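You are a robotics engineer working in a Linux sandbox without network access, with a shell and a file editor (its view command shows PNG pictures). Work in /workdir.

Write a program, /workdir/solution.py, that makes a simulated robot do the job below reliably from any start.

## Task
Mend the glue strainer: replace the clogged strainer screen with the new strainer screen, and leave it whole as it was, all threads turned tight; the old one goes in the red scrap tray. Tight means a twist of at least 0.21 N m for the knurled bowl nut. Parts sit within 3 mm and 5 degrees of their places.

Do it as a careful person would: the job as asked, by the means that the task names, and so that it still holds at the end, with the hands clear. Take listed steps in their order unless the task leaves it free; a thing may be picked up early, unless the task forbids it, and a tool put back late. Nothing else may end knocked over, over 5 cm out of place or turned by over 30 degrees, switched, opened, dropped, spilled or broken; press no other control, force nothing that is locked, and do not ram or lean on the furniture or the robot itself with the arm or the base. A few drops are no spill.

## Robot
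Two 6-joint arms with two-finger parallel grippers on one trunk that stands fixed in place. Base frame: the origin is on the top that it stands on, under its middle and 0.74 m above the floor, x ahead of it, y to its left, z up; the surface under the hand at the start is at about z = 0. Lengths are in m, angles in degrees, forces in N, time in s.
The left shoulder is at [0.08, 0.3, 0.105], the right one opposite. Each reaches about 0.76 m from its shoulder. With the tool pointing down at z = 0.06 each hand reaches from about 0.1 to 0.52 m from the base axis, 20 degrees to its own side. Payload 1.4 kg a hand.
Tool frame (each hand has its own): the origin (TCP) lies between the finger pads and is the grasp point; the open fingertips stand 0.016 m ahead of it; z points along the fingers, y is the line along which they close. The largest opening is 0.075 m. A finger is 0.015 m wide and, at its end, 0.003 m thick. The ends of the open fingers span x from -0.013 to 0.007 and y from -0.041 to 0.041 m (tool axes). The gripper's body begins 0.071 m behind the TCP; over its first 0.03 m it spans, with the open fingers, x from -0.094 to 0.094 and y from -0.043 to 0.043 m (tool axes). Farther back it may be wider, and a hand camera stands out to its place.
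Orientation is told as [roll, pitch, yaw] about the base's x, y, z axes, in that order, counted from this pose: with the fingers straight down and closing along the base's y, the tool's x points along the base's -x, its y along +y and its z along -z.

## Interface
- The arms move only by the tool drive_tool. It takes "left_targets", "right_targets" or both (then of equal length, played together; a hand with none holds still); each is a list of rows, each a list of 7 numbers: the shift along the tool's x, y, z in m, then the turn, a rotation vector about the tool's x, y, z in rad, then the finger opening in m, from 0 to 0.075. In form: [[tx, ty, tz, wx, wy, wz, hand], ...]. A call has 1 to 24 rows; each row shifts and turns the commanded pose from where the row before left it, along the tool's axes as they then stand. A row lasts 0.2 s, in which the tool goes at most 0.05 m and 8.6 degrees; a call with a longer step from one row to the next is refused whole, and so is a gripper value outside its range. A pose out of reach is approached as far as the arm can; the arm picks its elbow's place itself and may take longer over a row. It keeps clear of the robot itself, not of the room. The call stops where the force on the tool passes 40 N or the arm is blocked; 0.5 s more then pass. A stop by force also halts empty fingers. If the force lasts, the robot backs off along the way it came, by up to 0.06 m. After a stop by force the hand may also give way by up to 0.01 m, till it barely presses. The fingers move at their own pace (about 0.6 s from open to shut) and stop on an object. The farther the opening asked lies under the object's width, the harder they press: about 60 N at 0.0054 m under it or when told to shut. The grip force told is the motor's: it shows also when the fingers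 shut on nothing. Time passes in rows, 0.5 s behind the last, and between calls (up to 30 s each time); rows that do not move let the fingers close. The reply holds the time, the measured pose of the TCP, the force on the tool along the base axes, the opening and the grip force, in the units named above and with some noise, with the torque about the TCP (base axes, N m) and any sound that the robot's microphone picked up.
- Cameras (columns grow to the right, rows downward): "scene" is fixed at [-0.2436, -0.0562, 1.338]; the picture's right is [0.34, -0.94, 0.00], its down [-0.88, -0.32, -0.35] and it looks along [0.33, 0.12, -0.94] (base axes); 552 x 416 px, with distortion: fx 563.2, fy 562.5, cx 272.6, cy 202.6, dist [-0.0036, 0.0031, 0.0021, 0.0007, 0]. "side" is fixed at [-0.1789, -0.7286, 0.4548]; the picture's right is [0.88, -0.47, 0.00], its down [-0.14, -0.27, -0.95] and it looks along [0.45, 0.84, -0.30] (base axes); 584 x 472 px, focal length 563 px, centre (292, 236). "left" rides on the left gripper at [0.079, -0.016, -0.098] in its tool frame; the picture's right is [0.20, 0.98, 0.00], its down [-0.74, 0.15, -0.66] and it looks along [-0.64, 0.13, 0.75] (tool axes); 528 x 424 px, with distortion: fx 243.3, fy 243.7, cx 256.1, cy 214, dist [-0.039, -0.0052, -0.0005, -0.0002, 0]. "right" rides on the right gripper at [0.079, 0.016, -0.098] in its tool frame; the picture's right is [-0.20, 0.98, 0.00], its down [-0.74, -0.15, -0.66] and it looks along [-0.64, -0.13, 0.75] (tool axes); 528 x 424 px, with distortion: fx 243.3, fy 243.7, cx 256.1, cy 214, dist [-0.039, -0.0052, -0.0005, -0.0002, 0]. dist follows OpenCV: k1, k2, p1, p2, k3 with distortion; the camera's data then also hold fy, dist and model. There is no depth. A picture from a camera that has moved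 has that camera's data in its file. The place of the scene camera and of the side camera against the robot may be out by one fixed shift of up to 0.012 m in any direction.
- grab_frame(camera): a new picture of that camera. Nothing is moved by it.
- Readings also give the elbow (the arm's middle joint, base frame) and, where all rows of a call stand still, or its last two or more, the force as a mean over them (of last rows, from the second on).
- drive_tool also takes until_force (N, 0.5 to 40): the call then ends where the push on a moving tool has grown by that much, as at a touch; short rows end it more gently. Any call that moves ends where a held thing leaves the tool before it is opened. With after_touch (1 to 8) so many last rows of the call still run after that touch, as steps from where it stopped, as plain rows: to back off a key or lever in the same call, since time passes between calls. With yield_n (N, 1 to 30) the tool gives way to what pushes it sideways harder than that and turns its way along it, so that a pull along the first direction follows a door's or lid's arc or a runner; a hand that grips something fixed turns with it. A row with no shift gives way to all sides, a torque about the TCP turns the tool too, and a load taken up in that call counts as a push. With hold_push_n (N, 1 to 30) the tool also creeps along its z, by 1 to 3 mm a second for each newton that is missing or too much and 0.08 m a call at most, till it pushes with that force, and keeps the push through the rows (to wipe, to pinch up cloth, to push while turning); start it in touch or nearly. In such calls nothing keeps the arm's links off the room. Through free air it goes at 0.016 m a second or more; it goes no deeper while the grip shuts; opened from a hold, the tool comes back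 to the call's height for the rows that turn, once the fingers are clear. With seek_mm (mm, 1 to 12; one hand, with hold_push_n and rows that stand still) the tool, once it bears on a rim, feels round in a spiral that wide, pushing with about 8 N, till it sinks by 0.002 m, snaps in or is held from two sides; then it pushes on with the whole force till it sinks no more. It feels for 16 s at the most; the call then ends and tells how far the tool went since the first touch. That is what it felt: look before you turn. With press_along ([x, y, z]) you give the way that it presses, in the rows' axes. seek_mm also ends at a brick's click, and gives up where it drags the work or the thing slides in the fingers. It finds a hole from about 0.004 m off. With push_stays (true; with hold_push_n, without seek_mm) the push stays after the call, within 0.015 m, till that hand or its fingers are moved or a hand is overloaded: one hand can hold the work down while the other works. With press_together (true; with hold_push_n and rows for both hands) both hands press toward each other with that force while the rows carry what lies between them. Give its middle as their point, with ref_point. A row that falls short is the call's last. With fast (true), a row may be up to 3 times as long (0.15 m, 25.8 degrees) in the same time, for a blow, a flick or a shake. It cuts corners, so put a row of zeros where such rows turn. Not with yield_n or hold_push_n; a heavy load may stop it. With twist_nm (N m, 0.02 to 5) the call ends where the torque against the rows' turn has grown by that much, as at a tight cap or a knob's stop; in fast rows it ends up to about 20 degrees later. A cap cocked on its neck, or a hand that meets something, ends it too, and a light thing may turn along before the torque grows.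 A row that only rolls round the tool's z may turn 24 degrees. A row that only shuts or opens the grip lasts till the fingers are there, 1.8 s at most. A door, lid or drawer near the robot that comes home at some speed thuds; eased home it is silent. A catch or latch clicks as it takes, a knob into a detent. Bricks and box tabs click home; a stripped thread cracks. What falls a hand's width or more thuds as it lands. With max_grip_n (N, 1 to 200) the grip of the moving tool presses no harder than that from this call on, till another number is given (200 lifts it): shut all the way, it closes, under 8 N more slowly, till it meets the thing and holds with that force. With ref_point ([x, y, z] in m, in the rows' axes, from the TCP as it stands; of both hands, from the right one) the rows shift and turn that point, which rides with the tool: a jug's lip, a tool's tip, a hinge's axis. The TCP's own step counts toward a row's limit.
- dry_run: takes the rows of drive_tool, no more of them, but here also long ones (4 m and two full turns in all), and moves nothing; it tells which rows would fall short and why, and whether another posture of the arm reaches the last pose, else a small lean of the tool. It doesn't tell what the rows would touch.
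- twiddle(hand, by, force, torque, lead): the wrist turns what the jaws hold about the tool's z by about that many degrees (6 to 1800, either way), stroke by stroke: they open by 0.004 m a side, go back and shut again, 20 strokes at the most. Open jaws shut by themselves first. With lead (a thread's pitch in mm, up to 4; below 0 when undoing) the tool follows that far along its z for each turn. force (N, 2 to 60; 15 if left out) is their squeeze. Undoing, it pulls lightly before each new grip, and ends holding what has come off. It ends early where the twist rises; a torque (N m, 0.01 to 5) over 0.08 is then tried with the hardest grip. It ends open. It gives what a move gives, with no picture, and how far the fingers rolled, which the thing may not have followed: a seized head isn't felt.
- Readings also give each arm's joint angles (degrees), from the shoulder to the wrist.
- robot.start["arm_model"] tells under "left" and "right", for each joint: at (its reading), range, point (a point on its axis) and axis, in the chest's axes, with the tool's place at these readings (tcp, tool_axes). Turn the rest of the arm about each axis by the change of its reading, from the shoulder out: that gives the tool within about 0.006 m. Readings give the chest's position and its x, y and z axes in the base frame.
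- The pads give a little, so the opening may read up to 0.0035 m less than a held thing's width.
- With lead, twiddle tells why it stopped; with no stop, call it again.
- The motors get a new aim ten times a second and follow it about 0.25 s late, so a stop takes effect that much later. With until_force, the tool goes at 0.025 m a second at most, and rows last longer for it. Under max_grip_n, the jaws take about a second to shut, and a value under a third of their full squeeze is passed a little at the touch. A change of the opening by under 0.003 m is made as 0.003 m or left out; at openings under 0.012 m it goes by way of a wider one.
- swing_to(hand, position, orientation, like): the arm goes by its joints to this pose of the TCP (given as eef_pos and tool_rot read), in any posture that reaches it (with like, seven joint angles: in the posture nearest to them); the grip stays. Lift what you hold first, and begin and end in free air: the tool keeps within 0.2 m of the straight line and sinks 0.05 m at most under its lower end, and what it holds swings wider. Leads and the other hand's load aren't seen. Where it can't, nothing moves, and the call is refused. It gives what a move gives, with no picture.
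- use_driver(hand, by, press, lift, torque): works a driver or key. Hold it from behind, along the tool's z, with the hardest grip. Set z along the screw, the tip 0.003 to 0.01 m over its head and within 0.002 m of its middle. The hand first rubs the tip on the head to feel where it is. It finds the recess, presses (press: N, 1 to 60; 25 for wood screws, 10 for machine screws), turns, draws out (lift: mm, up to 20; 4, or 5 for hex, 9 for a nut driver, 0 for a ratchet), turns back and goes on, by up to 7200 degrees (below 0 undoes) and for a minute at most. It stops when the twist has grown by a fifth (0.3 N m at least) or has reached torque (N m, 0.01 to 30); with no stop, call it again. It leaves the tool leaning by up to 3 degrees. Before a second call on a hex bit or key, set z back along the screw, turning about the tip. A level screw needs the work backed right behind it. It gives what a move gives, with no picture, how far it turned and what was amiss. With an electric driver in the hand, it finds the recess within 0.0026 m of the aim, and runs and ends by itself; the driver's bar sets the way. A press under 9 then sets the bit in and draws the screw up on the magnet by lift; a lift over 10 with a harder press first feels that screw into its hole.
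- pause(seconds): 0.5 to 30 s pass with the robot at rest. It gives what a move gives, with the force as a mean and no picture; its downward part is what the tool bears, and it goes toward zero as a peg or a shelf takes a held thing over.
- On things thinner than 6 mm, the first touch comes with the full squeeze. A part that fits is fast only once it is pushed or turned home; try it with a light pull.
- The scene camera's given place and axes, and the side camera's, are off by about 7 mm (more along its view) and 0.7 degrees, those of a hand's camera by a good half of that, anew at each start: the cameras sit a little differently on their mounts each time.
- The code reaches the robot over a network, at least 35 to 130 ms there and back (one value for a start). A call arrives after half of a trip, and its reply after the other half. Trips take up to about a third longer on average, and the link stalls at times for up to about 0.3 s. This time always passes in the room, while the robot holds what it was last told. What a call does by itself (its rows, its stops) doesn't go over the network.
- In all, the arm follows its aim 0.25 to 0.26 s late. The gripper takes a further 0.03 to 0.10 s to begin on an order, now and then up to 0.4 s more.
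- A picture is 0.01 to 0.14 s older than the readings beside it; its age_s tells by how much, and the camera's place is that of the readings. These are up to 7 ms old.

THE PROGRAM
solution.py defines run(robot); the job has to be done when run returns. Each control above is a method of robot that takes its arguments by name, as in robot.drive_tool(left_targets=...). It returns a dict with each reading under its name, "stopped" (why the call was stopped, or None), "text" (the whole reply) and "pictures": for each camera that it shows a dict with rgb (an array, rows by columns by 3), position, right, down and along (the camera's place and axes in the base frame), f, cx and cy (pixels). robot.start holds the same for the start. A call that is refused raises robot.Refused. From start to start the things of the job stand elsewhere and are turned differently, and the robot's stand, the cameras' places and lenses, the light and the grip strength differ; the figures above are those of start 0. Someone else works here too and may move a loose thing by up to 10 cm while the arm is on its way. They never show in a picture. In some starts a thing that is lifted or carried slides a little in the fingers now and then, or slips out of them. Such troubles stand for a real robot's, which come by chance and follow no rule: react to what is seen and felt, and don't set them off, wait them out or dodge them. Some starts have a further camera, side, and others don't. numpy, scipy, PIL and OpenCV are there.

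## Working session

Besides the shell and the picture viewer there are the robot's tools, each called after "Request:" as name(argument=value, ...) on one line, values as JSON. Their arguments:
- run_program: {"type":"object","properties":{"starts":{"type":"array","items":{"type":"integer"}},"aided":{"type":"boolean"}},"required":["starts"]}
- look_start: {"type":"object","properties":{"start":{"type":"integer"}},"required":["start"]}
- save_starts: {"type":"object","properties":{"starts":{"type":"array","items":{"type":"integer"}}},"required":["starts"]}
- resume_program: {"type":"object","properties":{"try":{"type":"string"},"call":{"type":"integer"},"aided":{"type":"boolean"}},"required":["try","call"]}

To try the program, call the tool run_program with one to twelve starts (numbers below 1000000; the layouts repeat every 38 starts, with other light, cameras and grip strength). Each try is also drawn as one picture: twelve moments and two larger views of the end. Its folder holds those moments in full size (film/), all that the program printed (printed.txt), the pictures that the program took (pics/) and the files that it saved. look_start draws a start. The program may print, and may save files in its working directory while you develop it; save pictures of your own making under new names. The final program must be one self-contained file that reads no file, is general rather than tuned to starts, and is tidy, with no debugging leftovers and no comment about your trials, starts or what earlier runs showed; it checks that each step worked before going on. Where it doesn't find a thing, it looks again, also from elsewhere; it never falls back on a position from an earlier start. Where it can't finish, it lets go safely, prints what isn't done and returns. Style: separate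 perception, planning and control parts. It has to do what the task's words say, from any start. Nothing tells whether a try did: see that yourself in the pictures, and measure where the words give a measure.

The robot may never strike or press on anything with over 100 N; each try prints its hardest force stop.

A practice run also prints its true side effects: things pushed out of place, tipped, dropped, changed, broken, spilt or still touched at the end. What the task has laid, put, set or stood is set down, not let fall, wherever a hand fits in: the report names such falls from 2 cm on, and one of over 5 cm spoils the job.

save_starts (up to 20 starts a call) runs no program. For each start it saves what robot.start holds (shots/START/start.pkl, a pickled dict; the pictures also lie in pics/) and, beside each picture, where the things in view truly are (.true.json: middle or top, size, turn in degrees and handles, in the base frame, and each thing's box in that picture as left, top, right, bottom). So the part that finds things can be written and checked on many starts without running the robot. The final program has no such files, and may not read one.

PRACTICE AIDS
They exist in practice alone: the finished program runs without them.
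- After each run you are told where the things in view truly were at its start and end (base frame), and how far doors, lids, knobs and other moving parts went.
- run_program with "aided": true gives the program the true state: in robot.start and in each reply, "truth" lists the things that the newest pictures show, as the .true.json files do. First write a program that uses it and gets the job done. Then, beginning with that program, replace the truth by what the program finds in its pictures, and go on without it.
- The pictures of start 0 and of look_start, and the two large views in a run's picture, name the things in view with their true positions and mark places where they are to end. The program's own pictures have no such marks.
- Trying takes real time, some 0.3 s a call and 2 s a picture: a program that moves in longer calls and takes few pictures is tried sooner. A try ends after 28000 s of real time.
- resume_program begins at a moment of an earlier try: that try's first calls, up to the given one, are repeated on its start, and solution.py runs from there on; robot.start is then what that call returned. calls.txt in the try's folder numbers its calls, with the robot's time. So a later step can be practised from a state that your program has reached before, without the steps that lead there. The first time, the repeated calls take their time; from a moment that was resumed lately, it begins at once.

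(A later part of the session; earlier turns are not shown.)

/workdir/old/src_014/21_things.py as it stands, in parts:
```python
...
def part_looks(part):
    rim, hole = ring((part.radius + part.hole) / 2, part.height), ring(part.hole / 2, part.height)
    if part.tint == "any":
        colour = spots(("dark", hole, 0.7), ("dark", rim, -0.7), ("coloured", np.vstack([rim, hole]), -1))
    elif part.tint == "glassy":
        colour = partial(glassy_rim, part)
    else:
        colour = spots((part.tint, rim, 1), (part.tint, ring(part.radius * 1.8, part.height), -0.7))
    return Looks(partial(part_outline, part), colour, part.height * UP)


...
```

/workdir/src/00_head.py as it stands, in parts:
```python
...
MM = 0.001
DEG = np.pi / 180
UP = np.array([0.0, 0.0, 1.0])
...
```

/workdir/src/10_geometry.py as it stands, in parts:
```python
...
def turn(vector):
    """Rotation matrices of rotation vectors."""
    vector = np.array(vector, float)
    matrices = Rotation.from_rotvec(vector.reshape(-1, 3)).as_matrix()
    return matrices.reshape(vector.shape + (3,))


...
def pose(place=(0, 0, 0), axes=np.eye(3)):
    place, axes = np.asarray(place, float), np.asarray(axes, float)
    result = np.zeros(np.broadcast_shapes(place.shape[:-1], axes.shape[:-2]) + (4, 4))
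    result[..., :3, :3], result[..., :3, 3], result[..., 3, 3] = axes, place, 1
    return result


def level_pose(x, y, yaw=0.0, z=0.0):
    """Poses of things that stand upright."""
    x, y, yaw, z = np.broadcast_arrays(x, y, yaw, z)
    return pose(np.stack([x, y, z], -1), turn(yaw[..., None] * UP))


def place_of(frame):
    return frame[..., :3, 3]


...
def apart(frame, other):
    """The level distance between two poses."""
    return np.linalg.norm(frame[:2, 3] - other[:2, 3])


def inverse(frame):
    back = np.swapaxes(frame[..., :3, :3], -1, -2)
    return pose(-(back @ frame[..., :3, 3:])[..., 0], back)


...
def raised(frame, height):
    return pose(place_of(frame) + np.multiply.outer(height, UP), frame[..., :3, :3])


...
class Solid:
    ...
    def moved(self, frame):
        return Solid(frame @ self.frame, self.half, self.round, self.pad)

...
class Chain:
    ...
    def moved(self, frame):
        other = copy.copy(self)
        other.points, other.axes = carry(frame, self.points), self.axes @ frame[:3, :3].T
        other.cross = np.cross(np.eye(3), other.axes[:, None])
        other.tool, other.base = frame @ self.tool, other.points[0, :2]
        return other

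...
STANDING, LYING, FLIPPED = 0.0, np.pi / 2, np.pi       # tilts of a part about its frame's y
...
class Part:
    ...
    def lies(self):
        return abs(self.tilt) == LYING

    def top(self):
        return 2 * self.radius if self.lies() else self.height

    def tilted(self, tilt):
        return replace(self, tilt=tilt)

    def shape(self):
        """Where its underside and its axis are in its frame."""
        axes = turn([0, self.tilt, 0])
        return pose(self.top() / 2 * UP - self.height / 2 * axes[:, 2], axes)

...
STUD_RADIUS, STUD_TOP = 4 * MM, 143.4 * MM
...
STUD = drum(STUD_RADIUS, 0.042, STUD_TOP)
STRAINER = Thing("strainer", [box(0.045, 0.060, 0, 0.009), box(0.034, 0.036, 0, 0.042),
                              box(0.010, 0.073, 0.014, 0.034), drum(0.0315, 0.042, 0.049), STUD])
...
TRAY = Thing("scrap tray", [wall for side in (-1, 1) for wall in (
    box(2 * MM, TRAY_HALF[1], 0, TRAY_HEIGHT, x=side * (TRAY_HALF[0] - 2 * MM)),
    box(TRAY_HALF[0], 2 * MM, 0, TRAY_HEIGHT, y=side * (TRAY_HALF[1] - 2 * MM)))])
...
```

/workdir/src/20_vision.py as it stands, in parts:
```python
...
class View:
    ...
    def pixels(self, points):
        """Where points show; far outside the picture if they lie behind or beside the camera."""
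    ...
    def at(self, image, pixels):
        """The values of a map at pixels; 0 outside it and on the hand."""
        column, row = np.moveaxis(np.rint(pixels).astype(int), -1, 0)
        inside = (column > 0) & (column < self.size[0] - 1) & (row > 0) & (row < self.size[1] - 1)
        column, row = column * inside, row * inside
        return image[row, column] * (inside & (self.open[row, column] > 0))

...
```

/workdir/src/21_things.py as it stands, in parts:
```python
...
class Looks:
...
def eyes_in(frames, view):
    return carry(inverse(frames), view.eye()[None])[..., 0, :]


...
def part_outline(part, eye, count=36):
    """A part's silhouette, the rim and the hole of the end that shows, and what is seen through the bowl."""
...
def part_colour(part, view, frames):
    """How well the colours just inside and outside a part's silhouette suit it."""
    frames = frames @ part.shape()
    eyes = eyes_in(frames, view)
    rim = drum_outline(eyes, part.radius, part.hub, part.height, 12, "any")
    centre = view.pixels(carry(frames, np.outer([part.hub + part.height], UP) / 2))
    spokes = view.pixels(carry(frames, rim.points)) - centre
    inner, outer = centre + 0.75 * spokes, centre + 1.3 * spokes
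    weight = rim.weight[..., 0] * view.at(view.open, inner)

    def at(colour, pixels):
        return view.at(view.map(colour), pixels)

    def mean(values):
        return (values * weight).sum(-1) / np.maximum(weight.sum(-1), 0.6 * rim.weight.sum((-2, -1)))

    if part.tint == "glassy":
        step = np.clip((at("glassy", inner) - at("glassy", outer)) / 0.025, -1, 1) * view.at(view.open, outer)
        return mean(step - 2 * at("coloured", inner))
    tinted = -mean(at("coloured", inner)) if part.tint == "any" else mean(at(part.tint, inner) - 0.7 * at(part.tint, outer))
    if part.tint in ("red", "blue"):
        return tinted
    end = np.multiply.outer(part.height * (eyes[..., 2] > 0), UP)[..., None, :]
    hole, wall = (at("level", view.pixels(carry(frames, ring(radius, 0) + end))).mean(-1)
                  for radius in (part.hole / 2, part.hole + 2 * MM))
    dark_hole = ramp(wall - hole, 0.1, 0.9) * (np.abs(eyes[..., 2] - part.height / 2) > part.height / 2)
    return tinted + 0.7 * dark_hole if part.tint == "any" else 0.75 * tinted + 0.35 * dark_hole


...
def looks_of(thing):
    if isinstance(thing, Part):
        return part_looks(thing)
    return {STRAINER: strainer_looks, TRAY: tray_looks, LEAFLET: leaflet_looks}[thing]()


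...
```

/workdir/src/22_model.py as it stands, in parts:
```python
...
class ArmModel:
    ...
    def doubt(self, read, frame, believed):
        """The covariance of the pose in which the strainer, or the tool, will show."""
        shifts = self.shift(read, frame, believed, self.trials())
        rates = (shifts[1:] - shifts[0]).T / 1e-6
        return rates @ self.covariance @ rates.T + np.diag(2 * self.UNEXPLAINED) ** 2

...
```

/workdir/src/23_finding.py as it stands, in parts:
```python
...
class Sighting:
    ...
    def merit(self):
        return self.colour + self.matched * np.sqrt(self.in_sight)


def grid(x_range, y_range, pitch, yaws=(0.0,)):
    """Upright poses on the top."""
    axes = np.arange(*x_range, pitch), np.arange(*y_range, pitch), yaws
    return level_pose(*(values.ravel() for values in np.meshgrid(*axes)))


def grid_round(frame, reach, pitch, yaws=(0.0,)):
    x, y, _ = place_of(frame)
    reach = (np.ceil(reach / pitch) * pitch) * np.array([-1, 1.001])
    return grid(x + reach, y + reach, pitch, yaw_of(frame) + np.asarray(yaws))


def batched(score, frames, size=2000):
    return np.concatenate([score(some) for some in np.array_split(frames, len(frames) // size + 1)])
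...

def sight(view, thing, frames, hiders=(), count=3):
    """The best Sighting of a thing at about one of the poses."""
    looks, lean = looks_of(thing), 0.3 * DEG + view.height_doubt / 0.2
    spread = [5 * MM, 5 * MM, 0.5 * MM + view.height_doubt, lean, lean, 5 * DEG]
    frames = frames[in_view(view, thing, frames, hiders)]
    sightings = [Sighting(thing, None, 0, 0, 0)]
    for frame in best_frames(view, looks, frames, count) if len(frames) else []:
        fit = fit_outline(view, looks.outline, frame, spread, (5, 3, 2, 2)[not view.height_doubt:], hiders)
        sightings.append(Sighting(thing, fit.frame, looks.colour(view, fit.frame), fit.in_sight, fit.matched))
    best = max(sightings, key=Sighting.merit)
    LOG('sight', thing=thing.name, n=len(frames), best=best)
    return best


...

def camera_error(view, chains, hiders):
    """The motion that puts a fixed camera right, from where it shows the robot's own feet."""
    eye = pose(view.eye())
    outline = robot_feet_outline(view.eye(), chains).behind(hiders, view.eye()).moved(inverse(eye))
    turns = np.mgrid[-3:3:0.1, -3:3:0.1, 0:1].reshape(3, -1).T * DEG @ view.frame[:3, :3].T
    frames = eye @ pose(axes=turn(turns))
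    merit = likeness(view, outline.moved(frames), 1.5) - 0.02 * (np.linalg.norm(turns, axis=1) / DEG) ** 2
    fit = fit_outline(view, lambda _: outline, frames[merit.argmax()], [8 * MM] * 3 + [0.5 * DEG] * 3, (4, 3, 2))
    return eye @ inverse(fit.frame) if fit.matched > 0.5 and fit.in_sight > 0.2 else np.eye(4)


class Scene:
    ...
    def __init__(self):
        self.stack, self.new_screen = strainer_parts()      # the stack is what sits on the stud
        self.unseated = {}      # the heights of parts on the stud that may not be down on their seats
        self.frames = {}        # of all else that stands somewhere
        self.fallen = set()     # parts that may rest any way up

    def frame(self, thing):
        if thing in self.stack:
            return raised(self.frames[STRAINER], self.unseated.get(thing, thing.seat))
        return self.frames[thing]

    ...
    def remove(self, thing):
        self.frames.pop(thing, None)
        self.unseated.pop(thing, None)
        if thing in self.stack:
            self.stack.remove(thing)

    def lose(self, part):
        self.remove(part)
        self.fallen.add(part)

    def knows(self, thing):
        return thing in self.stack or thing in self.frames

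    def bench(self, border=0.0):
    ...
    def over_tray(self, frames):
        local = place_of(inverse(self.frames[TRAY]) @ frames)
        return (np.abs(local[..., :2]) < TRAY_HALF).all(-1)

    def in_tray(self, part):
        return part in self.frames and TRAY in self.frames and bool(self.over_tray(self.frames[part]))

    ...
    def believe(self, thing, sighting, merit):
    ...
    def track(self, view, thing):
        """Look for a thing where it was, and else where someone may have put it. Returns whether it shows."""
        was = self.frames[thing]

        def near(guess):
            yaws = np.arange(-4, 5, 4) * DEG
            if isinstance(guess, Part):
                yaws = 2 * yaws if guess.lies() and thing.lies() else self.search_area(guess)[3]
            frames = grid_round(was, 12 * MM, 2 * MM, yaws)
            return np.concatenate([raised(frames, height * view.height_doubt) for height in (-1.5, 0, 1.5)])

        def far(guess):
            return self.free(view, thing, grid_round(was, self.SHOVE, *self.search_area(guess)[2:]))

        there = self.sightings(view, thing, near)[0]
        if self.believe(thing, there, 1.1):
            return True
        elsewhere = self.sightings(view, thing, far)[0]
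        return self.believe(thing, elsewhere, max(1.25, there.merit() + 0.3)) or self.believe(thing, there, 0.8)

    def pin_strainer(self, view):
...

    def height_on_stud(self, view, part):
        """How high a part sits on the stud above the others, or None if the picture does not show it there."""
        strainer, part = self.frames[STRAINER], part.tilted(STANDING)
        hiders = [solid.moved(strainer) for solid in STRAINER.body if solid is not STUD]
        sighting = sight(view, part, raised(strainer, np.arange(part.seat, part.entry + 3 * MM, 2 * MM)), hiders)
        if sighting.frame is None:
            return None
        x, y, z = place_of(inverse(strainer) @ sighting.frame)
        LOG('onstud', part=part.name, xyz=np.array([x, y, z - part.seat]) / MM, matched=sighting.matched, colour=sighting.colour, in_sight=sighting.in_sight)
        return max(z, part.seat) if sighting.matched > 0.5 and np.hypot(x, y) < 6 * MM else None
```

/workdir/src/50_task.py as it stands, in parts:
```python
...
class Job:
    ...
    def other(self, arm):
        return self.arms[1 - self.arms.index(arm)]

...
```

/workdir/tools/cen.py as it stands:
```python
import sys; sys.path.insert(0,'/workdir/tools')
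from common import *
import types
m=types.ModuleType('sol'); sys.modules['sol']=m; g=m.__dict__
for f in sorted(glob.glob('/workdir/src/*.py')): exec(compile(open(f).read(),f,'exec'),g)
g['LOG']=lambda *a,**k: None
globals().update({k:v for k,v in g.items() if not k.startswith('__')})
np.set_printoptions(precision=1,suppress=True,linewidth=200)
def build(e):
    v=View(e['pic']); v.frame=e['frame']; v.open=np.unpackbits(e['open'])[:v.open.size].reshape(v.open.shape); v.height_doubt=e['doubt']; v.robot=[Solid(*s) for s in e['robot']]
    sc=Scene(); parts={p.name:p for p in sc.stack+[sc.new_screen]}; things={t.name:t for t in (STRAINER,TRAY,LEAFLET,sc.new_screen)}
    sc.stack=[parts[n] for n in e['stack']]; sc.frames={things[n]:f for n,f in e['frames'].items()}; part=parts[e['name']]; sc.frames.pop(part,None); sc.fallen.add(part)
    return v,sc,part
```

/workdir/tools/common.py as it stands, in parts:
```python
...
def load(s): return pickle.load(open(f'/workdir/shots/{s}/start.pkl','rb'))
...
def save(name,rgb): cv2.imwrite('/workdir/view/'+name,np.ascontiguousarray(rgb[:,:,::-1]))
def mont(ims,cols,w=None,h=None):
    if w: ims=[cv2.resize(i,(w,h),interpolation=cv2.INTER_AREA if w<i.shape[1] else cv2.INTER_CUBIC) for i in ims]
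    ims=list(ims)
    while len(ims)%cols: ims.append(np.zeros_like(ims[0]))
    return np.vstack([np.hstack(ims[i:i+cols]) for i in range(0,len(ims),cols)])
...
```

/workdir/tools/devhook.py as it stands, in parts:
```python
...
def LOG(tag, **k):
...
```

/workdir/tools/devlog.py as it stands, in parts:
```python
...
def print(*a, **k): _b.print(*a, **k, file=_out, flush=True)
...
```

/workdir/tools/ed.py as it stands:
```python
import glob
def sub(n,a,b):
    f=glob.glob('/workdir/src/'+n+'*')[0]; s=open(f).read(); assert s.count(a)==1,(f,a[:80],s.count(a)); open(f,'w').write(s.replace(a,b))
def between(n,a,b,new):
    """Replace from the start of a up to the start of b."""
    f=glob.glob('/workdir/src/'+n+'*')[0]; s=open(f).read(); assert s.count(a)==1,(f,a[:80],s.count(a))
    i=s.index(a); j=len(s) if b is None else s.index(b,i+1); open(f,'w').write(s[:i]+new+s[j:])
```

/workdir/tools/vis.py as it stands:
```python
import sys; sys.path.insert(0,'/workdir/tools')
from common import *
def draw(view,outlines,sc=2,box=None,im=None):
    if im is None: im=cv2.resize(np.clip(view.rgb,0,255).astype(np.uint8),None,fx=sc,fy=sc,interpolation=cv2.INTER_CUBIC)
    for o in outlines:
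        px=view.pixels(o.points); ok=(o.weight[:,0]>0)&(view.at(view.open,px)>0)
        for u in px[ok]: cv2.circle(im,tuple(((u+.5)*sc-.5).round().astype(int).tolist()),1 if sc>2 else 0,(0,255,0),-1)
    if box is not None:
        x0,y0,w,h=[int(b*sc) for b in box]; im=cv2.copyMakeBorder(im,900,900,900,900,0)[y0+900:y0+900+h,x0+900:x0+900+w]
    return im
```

```bash
cd /workdir && cat > /tmp/e.py <<'E'
import sys; sys.path.insert(0,'/workdir/tools')
from ed import *
# geometry
sub('10','''        return abs(self.tilt) == LYING

    def top(self):
        return 2 * self.radius if self.lies() else self.height
''','''        return abs(np.sin(self.tilt)) > abs(np.cos(self.tilt))

    def top(self):
        return abs(np.cos(self.tilt)) * self.height + abs(np.sin(self.tilt)) * 2 * self.radius
''')
# looks
sub('21','''    tinted = -mean(at("coloured", inner)) if part.tint == "any" else mean(at(part.tint, inner) - 0.7 * at(part.tint, outer))
''','''    if part.tint == "any":
        tinted = -mean(at("coloured", inner))
    else:
        tinted = mean(at(part.tint, inner) - 0.7 * at(part.tint, outer))
''')
sub('21','''    return tinted + 0.7 * dark_hole if part.tint == "any" else 0.75 * tinted + 0.35 * dark_hole
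''','''    if part.tint == "brass":
        return 0.75 * tinted + 0.35 * dark_hole
    lighter = mean(np.clip((at("level", inner) - at("level", outer)) / 0.15, -1, 1) * view.at(view.open, outer))
    return tinted + 0.7 * np.maximum(dark_hole, lighter * part.lies())
''')
# finding
sub('23','''        return self.colour + self.matched * np.sqrt(self.in_sight)
''','''        return self.colour + self.matched * np.sqrt(self.in_sight)

    def rests_like(self, other):
        """Whether two sightings of a part have its axis the same way."""
        if self.frame is None or other.frame is None:
            return False
        one, two = ((each.frame @ each.thing.shape())[:3, 2] for each in (self, other))
        return (one @ two if self.thing.one_way else abs(one @ two)) > 0.8


def agreed(rounds):
    """Of the last picture's sightings of a part, the one whose way of resting has most merit in all pictures."""
    def support(sighting):
        return sum(other.merit() for sightings in rounds for other in sightings if other.rests_like(sighting))
    return max(rounds[-1], key=support)
''')
sub('23','''def sight(view, thing, frames, hiders=(), count=3):
    """The best Sighting of a thing at about one of the poses."""
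    looks, lean = looks_of(thing), 0.3 * DEG + view.height_doubt / 0.2
''','''def sight(view, thing, frames, hiders=(), count=3, lean=0.3 * DEG):
    """The best Sighting of a thing at about one of the poses."""
    looks, lean = looks_of(thing), lean + view.height_doubt / 0.2
''')
sub('23','''        self.unseated = {}      # the heights of parts on the stud that may not be down on their seats
        self.frames = {}        # of all else that stands somewhere
        self.fallen = set()     # parts that may rest any way up

    def frame(self, thing):
        if thing in self.stack:
            return raised(self.frames[STRAINER], self.unseated.get(thing, thing.seat))
''','''        self.unseated = {}      # the poses of parts on the stud that may not be down on their seats
        self.frames = {}        # of all else that stands somewhere
        self.fallen = {}        # parts that may rest any way up, with the sightings from each picture so far

    def frame(self, thing):
        if thing in self.stack:
            return self.unseated.get(thing, raised(self.frames[STRAINER], thing.seat))
''')
sub('23','''    def lose(self, part):
        self.remove(part)
        self.fallen.add(part)

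    def knows(self, thing):
        return thing in self.stack or thing in self.frames
''','''    def doubt(self, part):
        self.fallen[part] = []

    def lose(self, part):
        self.remove(part)
        self.doubt(part)

    def knows(self, thing):
        return (thing in self.stack or thing in self.frames) and thing not in self.fallen
''')
sub('23','''        return part in self.frames and TRAY in self.frames and bool(self.over_tray(self.frames[part]))''',
'''        return self.knows(part) and self.knows(TRAY) and bool(self.over_tray(self.frame(part)))''')
sub('23','''        there = self.sightings(view, thing, near)[0]
        if self.believe(thing, there, 1.1):
            return True
        elsewhere = self.sightings(view, thing, far)[0]
        return self.believe(thing, elsewhere, max(1.25, there.merit() + 0.3)) or self.believe(thing, there, 0.8)
''','''        sightings, merit = self.sightings(view, thing, near), 0.8
        if sightings[0].merit() < 1.1:
            elsewhere = self.sightings(view, thing, far)
            if elsewhere[0].merit() > max(1.25, sightings[0].merit() + 0.3):
                sightings = elsewhere
        if thing in self.fallen and sightings[0].merit() > 1.0:
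            if apart(sightings[0].frame, was) > 15 * MM:
                self.doubt(thing)
            self.fallen[thing].append(sightings)
            return self.believe(thing, agreed(self.fallen[thing]), 0.5)
        return thing not in self.fallen and self.believe(thing, sightings[0], merit)
'''.replace(", merit = self.sightings(view, thing, near), 0.8"," = self.sightings(view, thing, near)").replace("sightings[0], merit)","sightings[0], 0.8)"))
between('23','    def height_on_stud(self',None,'''    def pose_on_stud(self, view, part):
        """How a part sits or hangs on the stud above the others, or None if the picture does not show it there."""
        strainer, part = self.frames[STRAINER], part.tilted(STANDING)
        hiders = [solid.moved(strainer) for solid in STRAINER.body if solid is not STUD]
        upright = pose(np.outer(np.arange(part.seat, part.entry + 3 * MM, 2 * MM), UP))
        sighting = sight(view, part, strainer @ upright, hiders)
        if sighting.matched < 0.65 and part.entry < STUD_TOP:
            leaning = sight(view, part, strainer @ leaning_poses(part, upright), hiders, 8, 2 * DEG)
            sighting = leaning if leaning.matched > sighting.matched + 0.05 else sighting
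        LOG('onstud', part=part.name, xyz=sighting.frame is not None and np.r_[place_of(inverse(strainer) @ sighting.frame) / MM, sighting.frame[:2, 2] / DEG], matched=sighting.matched, colour=sighting.colour, in_sight=sighting.in_sight)
        if sighting.matched > 0.5 and apart(sighting.frame @ pose(part.height / 2 * UP), strainer) < 10 * MM:
            return sighting.frame
        return None
''')
sub('23','''def camera_error(''','''def leaning_poses(part, upright):
    """The poses in which a tall part, loose round the stud, may lean and stand off it."""
    sways = [level_pose(0.0, 0.0, way) @ pose((aside, 0, part.height / 2), turn([0, lean, 0]))
             for way in np.arange(0, 360, 20) * DEG for aside in (0, 3 * MM, 6 * MM)
             for lean in np.arange(-6, 19, 6) * DEG]
    return (upright[:, None] @ sways @ pose(-part.height / 2 * UP)).reshape(-1, 4, 4)


def camera_error(''')
E
python /tmp/e.py && cat > /tmp/t6.py <<'E'
import sys,time; sys.path.insert(0,'/workdir/tools')
from cen import *
import cen
D=pickle.load(open('/tmp/census_019.pkl','rb'))
for e in D:
    if e['name'] in sys.argv[1:] and e['stud']:
        v,sc,p=build(e); t=time.time(); log=[]
        cen.g['LOG']=lambda tag,**k: log.append((tag,k))
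        r=sc.pose_on_stud(v,p); k=log[-1][1]; s=[x[1]['best'] for x in log if x[0]=='sight']; c=e['true'] and (e['true'][0]-place_of(sc.frames[STRAINER]))*1e3
        on=e['true'] and np.hypot(*c[:2])<15
        print(f"{e['run'][9:]:>2}:{e['n']} {e['name'][:7]:7}", f"ON {c} t{e['true'][2]:.0f}" if on else 'off' if e['true'] else '?', '|', *[f'{x.matched:.2f}/{x.colour:.2f}' for x in s], r is not None and (np.r_[place_of(inverse(sc.frames[STRAINER])@r@pose(p.height/2*UP))*1e3,r[:2,2]/DEG]),f'{time.time()-t:.1f}s',flush=True)
E
export OMP_NUM_THREADS=1; (python /tmp/t6.py bowl > /tmp/o1.txt 2>&1 &  python /tmp/t6.py "clogged screen" "new screen" > /tmp/o2.txt 2>&1; wait); cat /tmp/o1.txt /tmp/o2.txt
```

```text
Traceback (most recent call last):
  File "/tmp/t6.py", line 7, in <module>
    v,sc,p=build(e); t=time.time(); log=[]
           ~~~~~^^^
  File "/workdir/tools/cen.py", line 12, in build
    sc.stack=[parts[n] for n in e['stack']]; sc.frames={things[n]:f for n,f in e['frames'].items()}; part=parts[e['name']]; sc.frames.pop(part,None); sc.fallen.add(part)
                                                                                                                                                      ^^^^^^^^^^^^^
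AttributeError: 'dict' object has no attribute 'add'
Traceback (most recent call last):
  File "/tmp/t6.py", line 7, in <module>
    v,sc,p=build(e); t=time.time(); log=[]
           ~~~~~^^^
  File "/workdir/tools/cen.py", line 12, in build
    sc.stack=[parts[n] for n in e['stack']]; sc.frames={things[n]:f for n,f in e['frames'].items()}; part=parts[e['name']]; sc.frames.pop(part,None); sc.fallen.add(part)
                                                                                                                                                      ^^^^^^^^^^^^^
AttributeError: 'dict' object has no attribute 'add'
```

```bash
cd /workdir && sed -i 's/sc.fallen.add(part)/sc.doubt(part)/' tools/cen.py; export OMP_NUM_THREADS=1; (python /tmp/t6.py bowl > /tmp/o1.txt 2>&1 &  python /tmp/t6.py "clogged screen" "new screen" > /tmp/o2.txt 2>&1; wait); cat /tmp/o1.txt /tmp/o2.txt
```

```text
12:182 bowl    ON [ 0.5 -0.4 83. ] t0 | 0.91/0.55 [-0.1 -0.5 83.4 -0.1  0.4] 0.1s
12:184 bowl    ON [ 0.5 -0.4 83. ] t0 | 0.72/0.62 [ 3.1 -1.3 82.  -1.8  0. ] 0.1s
14:187 bowl    off | 0.00/0.00 0.00/0.00 False 0.4s
14:189 bowl    off | 0.00/0.00 0.24/-0.19 False 0.3s
 2:166 bowl    off | 0.00/0.00 0.00/0.00 False 0.3s
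 2:168 bowl    off | 0.00/0.00 0.13/0.01 False 0.3s
24:168 bowl    off | 0.00/0.00 0.00/0.00 False 0.3s
24:170 bowl    off | 0.00/0.00 0.28/-0.05 False 0.3s
25:184 bowl    off | 0.00/0.00 0.15/0.05 False 0.3s
25:186 bowl    off | 0.00/0.00 0.22/-0.12 False 0.3s
26:169 bowl    ON [ -2.6  -3.7 106. ] t17 | 0.32/0.13 0.51/0.42 [ -1.1  -2.3  98.4 -12.2  -3.1] 0.3s
26:171 bowl    ON [ -2.6  -3.7 106. ] t17 | 0.28/0.30 0.33/0.26 False 0.3s
28:164 bowl    ON [ 1.7  3.1 89. ] t6 | 0.83/0.68 [ 1.1  2.6 87.5 -1.7 -2.8] 0.1s
28:166 bowl    ON [ 1.7  3.1 89. ] t6 | 0.47/0.28 0.49/0.46 False 0.3s
 3:181 bowl    off | 0.00/0.00 0.00/0.00 False 0.3s
 3:183 bowl    off | 0.23/-0.18 0.19/0.11 False 0.3s
30:192 bowl    ? | 0.00/0.00 0.19/-0.17 False 0.3s
30:194 bowl    ? | 0.29/-0.00 0.30/0.20 False 0.3s
 4:175 bowl    off | 0.39/-0.16 0.51/-0.26 [-5.4  2.1 92.5 -6.6  3.1] 0.3s
 4:177 bowl    off | 0.00/0.00 0.26/-0.15 False 0.3s
 6:170 bowl    ON [  2.9   4.9 105. ] t19 | 0.46/0.09 0.73/0.17 [  1.4   4.6 106.1   5.2  17. ] 0.3s
 6:172 bowl    ON [  2.9   4.9 105. ] t19 | 0.38/0.20 0.37/0.31 False 0.3s
12:257 clogged ? | 0.80/0.93 [ 0.6 -1.1 71.6 -0.7  1. ] 0.1s
12:259 clogged ? | 0.90/0.88 [ 1.8 -0.9 72.2 -1.6  0.3] 0.1s
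12:285 new scr ? | 0.92/-0.22 [ 1.2 -1.  72.2 -1.5  0.9] 0.1s
12:287 new scr ? | 0.80/-0.24 [-1.2 -2.2 71.7  0.1  0.5] 0.1s
14:249 clogged ? | 0.88/0.94 [-0.3  0.4 73.7 -0.6  0.6] 0.1s
14:251 clogged ? | 0.84/0.90 [ 1.6 -0.5 71.7 -0.8 -0.2] 0.1s
14:282 new scr ? | 0.83/-0.20 [ 0.5 -0.5 71.9 -1.2  0.4] 0.1s
14:284 new scr ? | 0.86/-0.26 [ 0.7  0.5 71.6 -1.  -0.5] 0.1s
 2:222 clogged ? | 0.83/0.92 [ 2.2 -0.5 71.5 -1.3  0.1] 0.1s
 2:224 clogged ? | 0.89/1.00 [-0.9 -0.9 71.4  0.5  0.6] 0.1s
 2:252 new scr ? | 0.87/-0.26 [ 2.3 -1.  71.3 -1.3  0.9] 0.1s
 2:254 new scr ? | 0.93/-0.21 [ 0.9  1.4 71.7 -0.7 -1.3] 0.1s
24:247 clogged off | 0.18/-0.03 0.31/0.11 False 0.2s
24:249 clogged off | 0.10/-0.01 0.31/0.13 False 0.2s
24:280 new scr off | 0.16/0.05 0.26/0.18 False 0.2s
24:282 new scr off | 0.23/0.14 0.36/0.30 False 0.2s
25:250 clogged off | 0.09/0.00 0.28/0.01 False 0.2s
25:252 clogged off | 0.07/0.00 0.15/0.00 False 0.2s
25:284 new scr off | 0.31/-0.05 0.33/0.37 False 0.2s
25:287 new scr off | 0.18/0.02 0.27/0.00 False 0.2s
 3:250 clogged ON [ 0.5  0.5 73. ] t0 | 0.91/0.97 [ 0.4  0.3 73.1 -0.4  0.7] 0.1s
 3:252 clogged ON [ 0.5  0.5 73. ] t0 | 0.93/0.92 [ 2.4 -1.  71.9 -0.9  0.4] 0.1s
30:251 clogged ? | 0.84/0.92 [ 1.  -0.2 72.5 -1.3  0.6] 0.1s
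30:253 clogged ? | 0.81/1.01 [-0.8 -1.2 71.8  0.5  0.7] 0.1s
30:281 new scr ? | 0.88/-0.18 [ 1.3 -0.3 71.1 -1.1  0.4] 0.1s
30:283 new scr ? | 0.74/-0.18 [ 0.2  0.  72.3 -0.4 -0.2] 0.1s
 4:241 clogged off | 0.11/0.01 0.39/0.09 False 0.2s
 4:244 clogged off | 0.09/0.00 0.19/0.02 False 0.2s
 4:279 new scr off | 0.31/0.00 0.36/0.23 False 0.2s
 4:281 new scr off | 0.36/-0.06 0.34/0.12 False 0.2s
```

```bash
cd /workdir && cat > /tmp/v2.py <<'E'
import sys; sys.path.insert(0,'/workdir/tools')
from cen import *
from vis import draw
import cen
D=pickle.load(open('/tmp/census_019.pkl','rb')); ims=[]
for e in D:
    if f"{e['run'][9:]}:{e['n']}" in sys.argv[1:]:
        v,sc,p=build(e); log=[]; cen.g['LOG']=lambda tag,**k: log.append((tag,k)); sc.pose_on_stud(v,p); s=[x[1]['best'] for x in log if x[0]=='sight'][-1]
        u=v.pixels(e['true'][0][None])[0]; o=part_outline(p,eyes_in(s.frame,v)).moved(s.frame)
        ims.append(cv2.resize(draw(v,[],2,(u[0]-115,u[1]-115,230,230)),(460,460))); ims.append(cv2.resize(draw(v,[o],3,(u[0]-115,u[1]-115,230,230)),(460,460)))
save('m.png',mont(ims[::2]+ims[1::2],len(ims)//2))
E
python /tmp/v2.py 26:169 26:171 6:172 28:166
```

```text
(no output)
```

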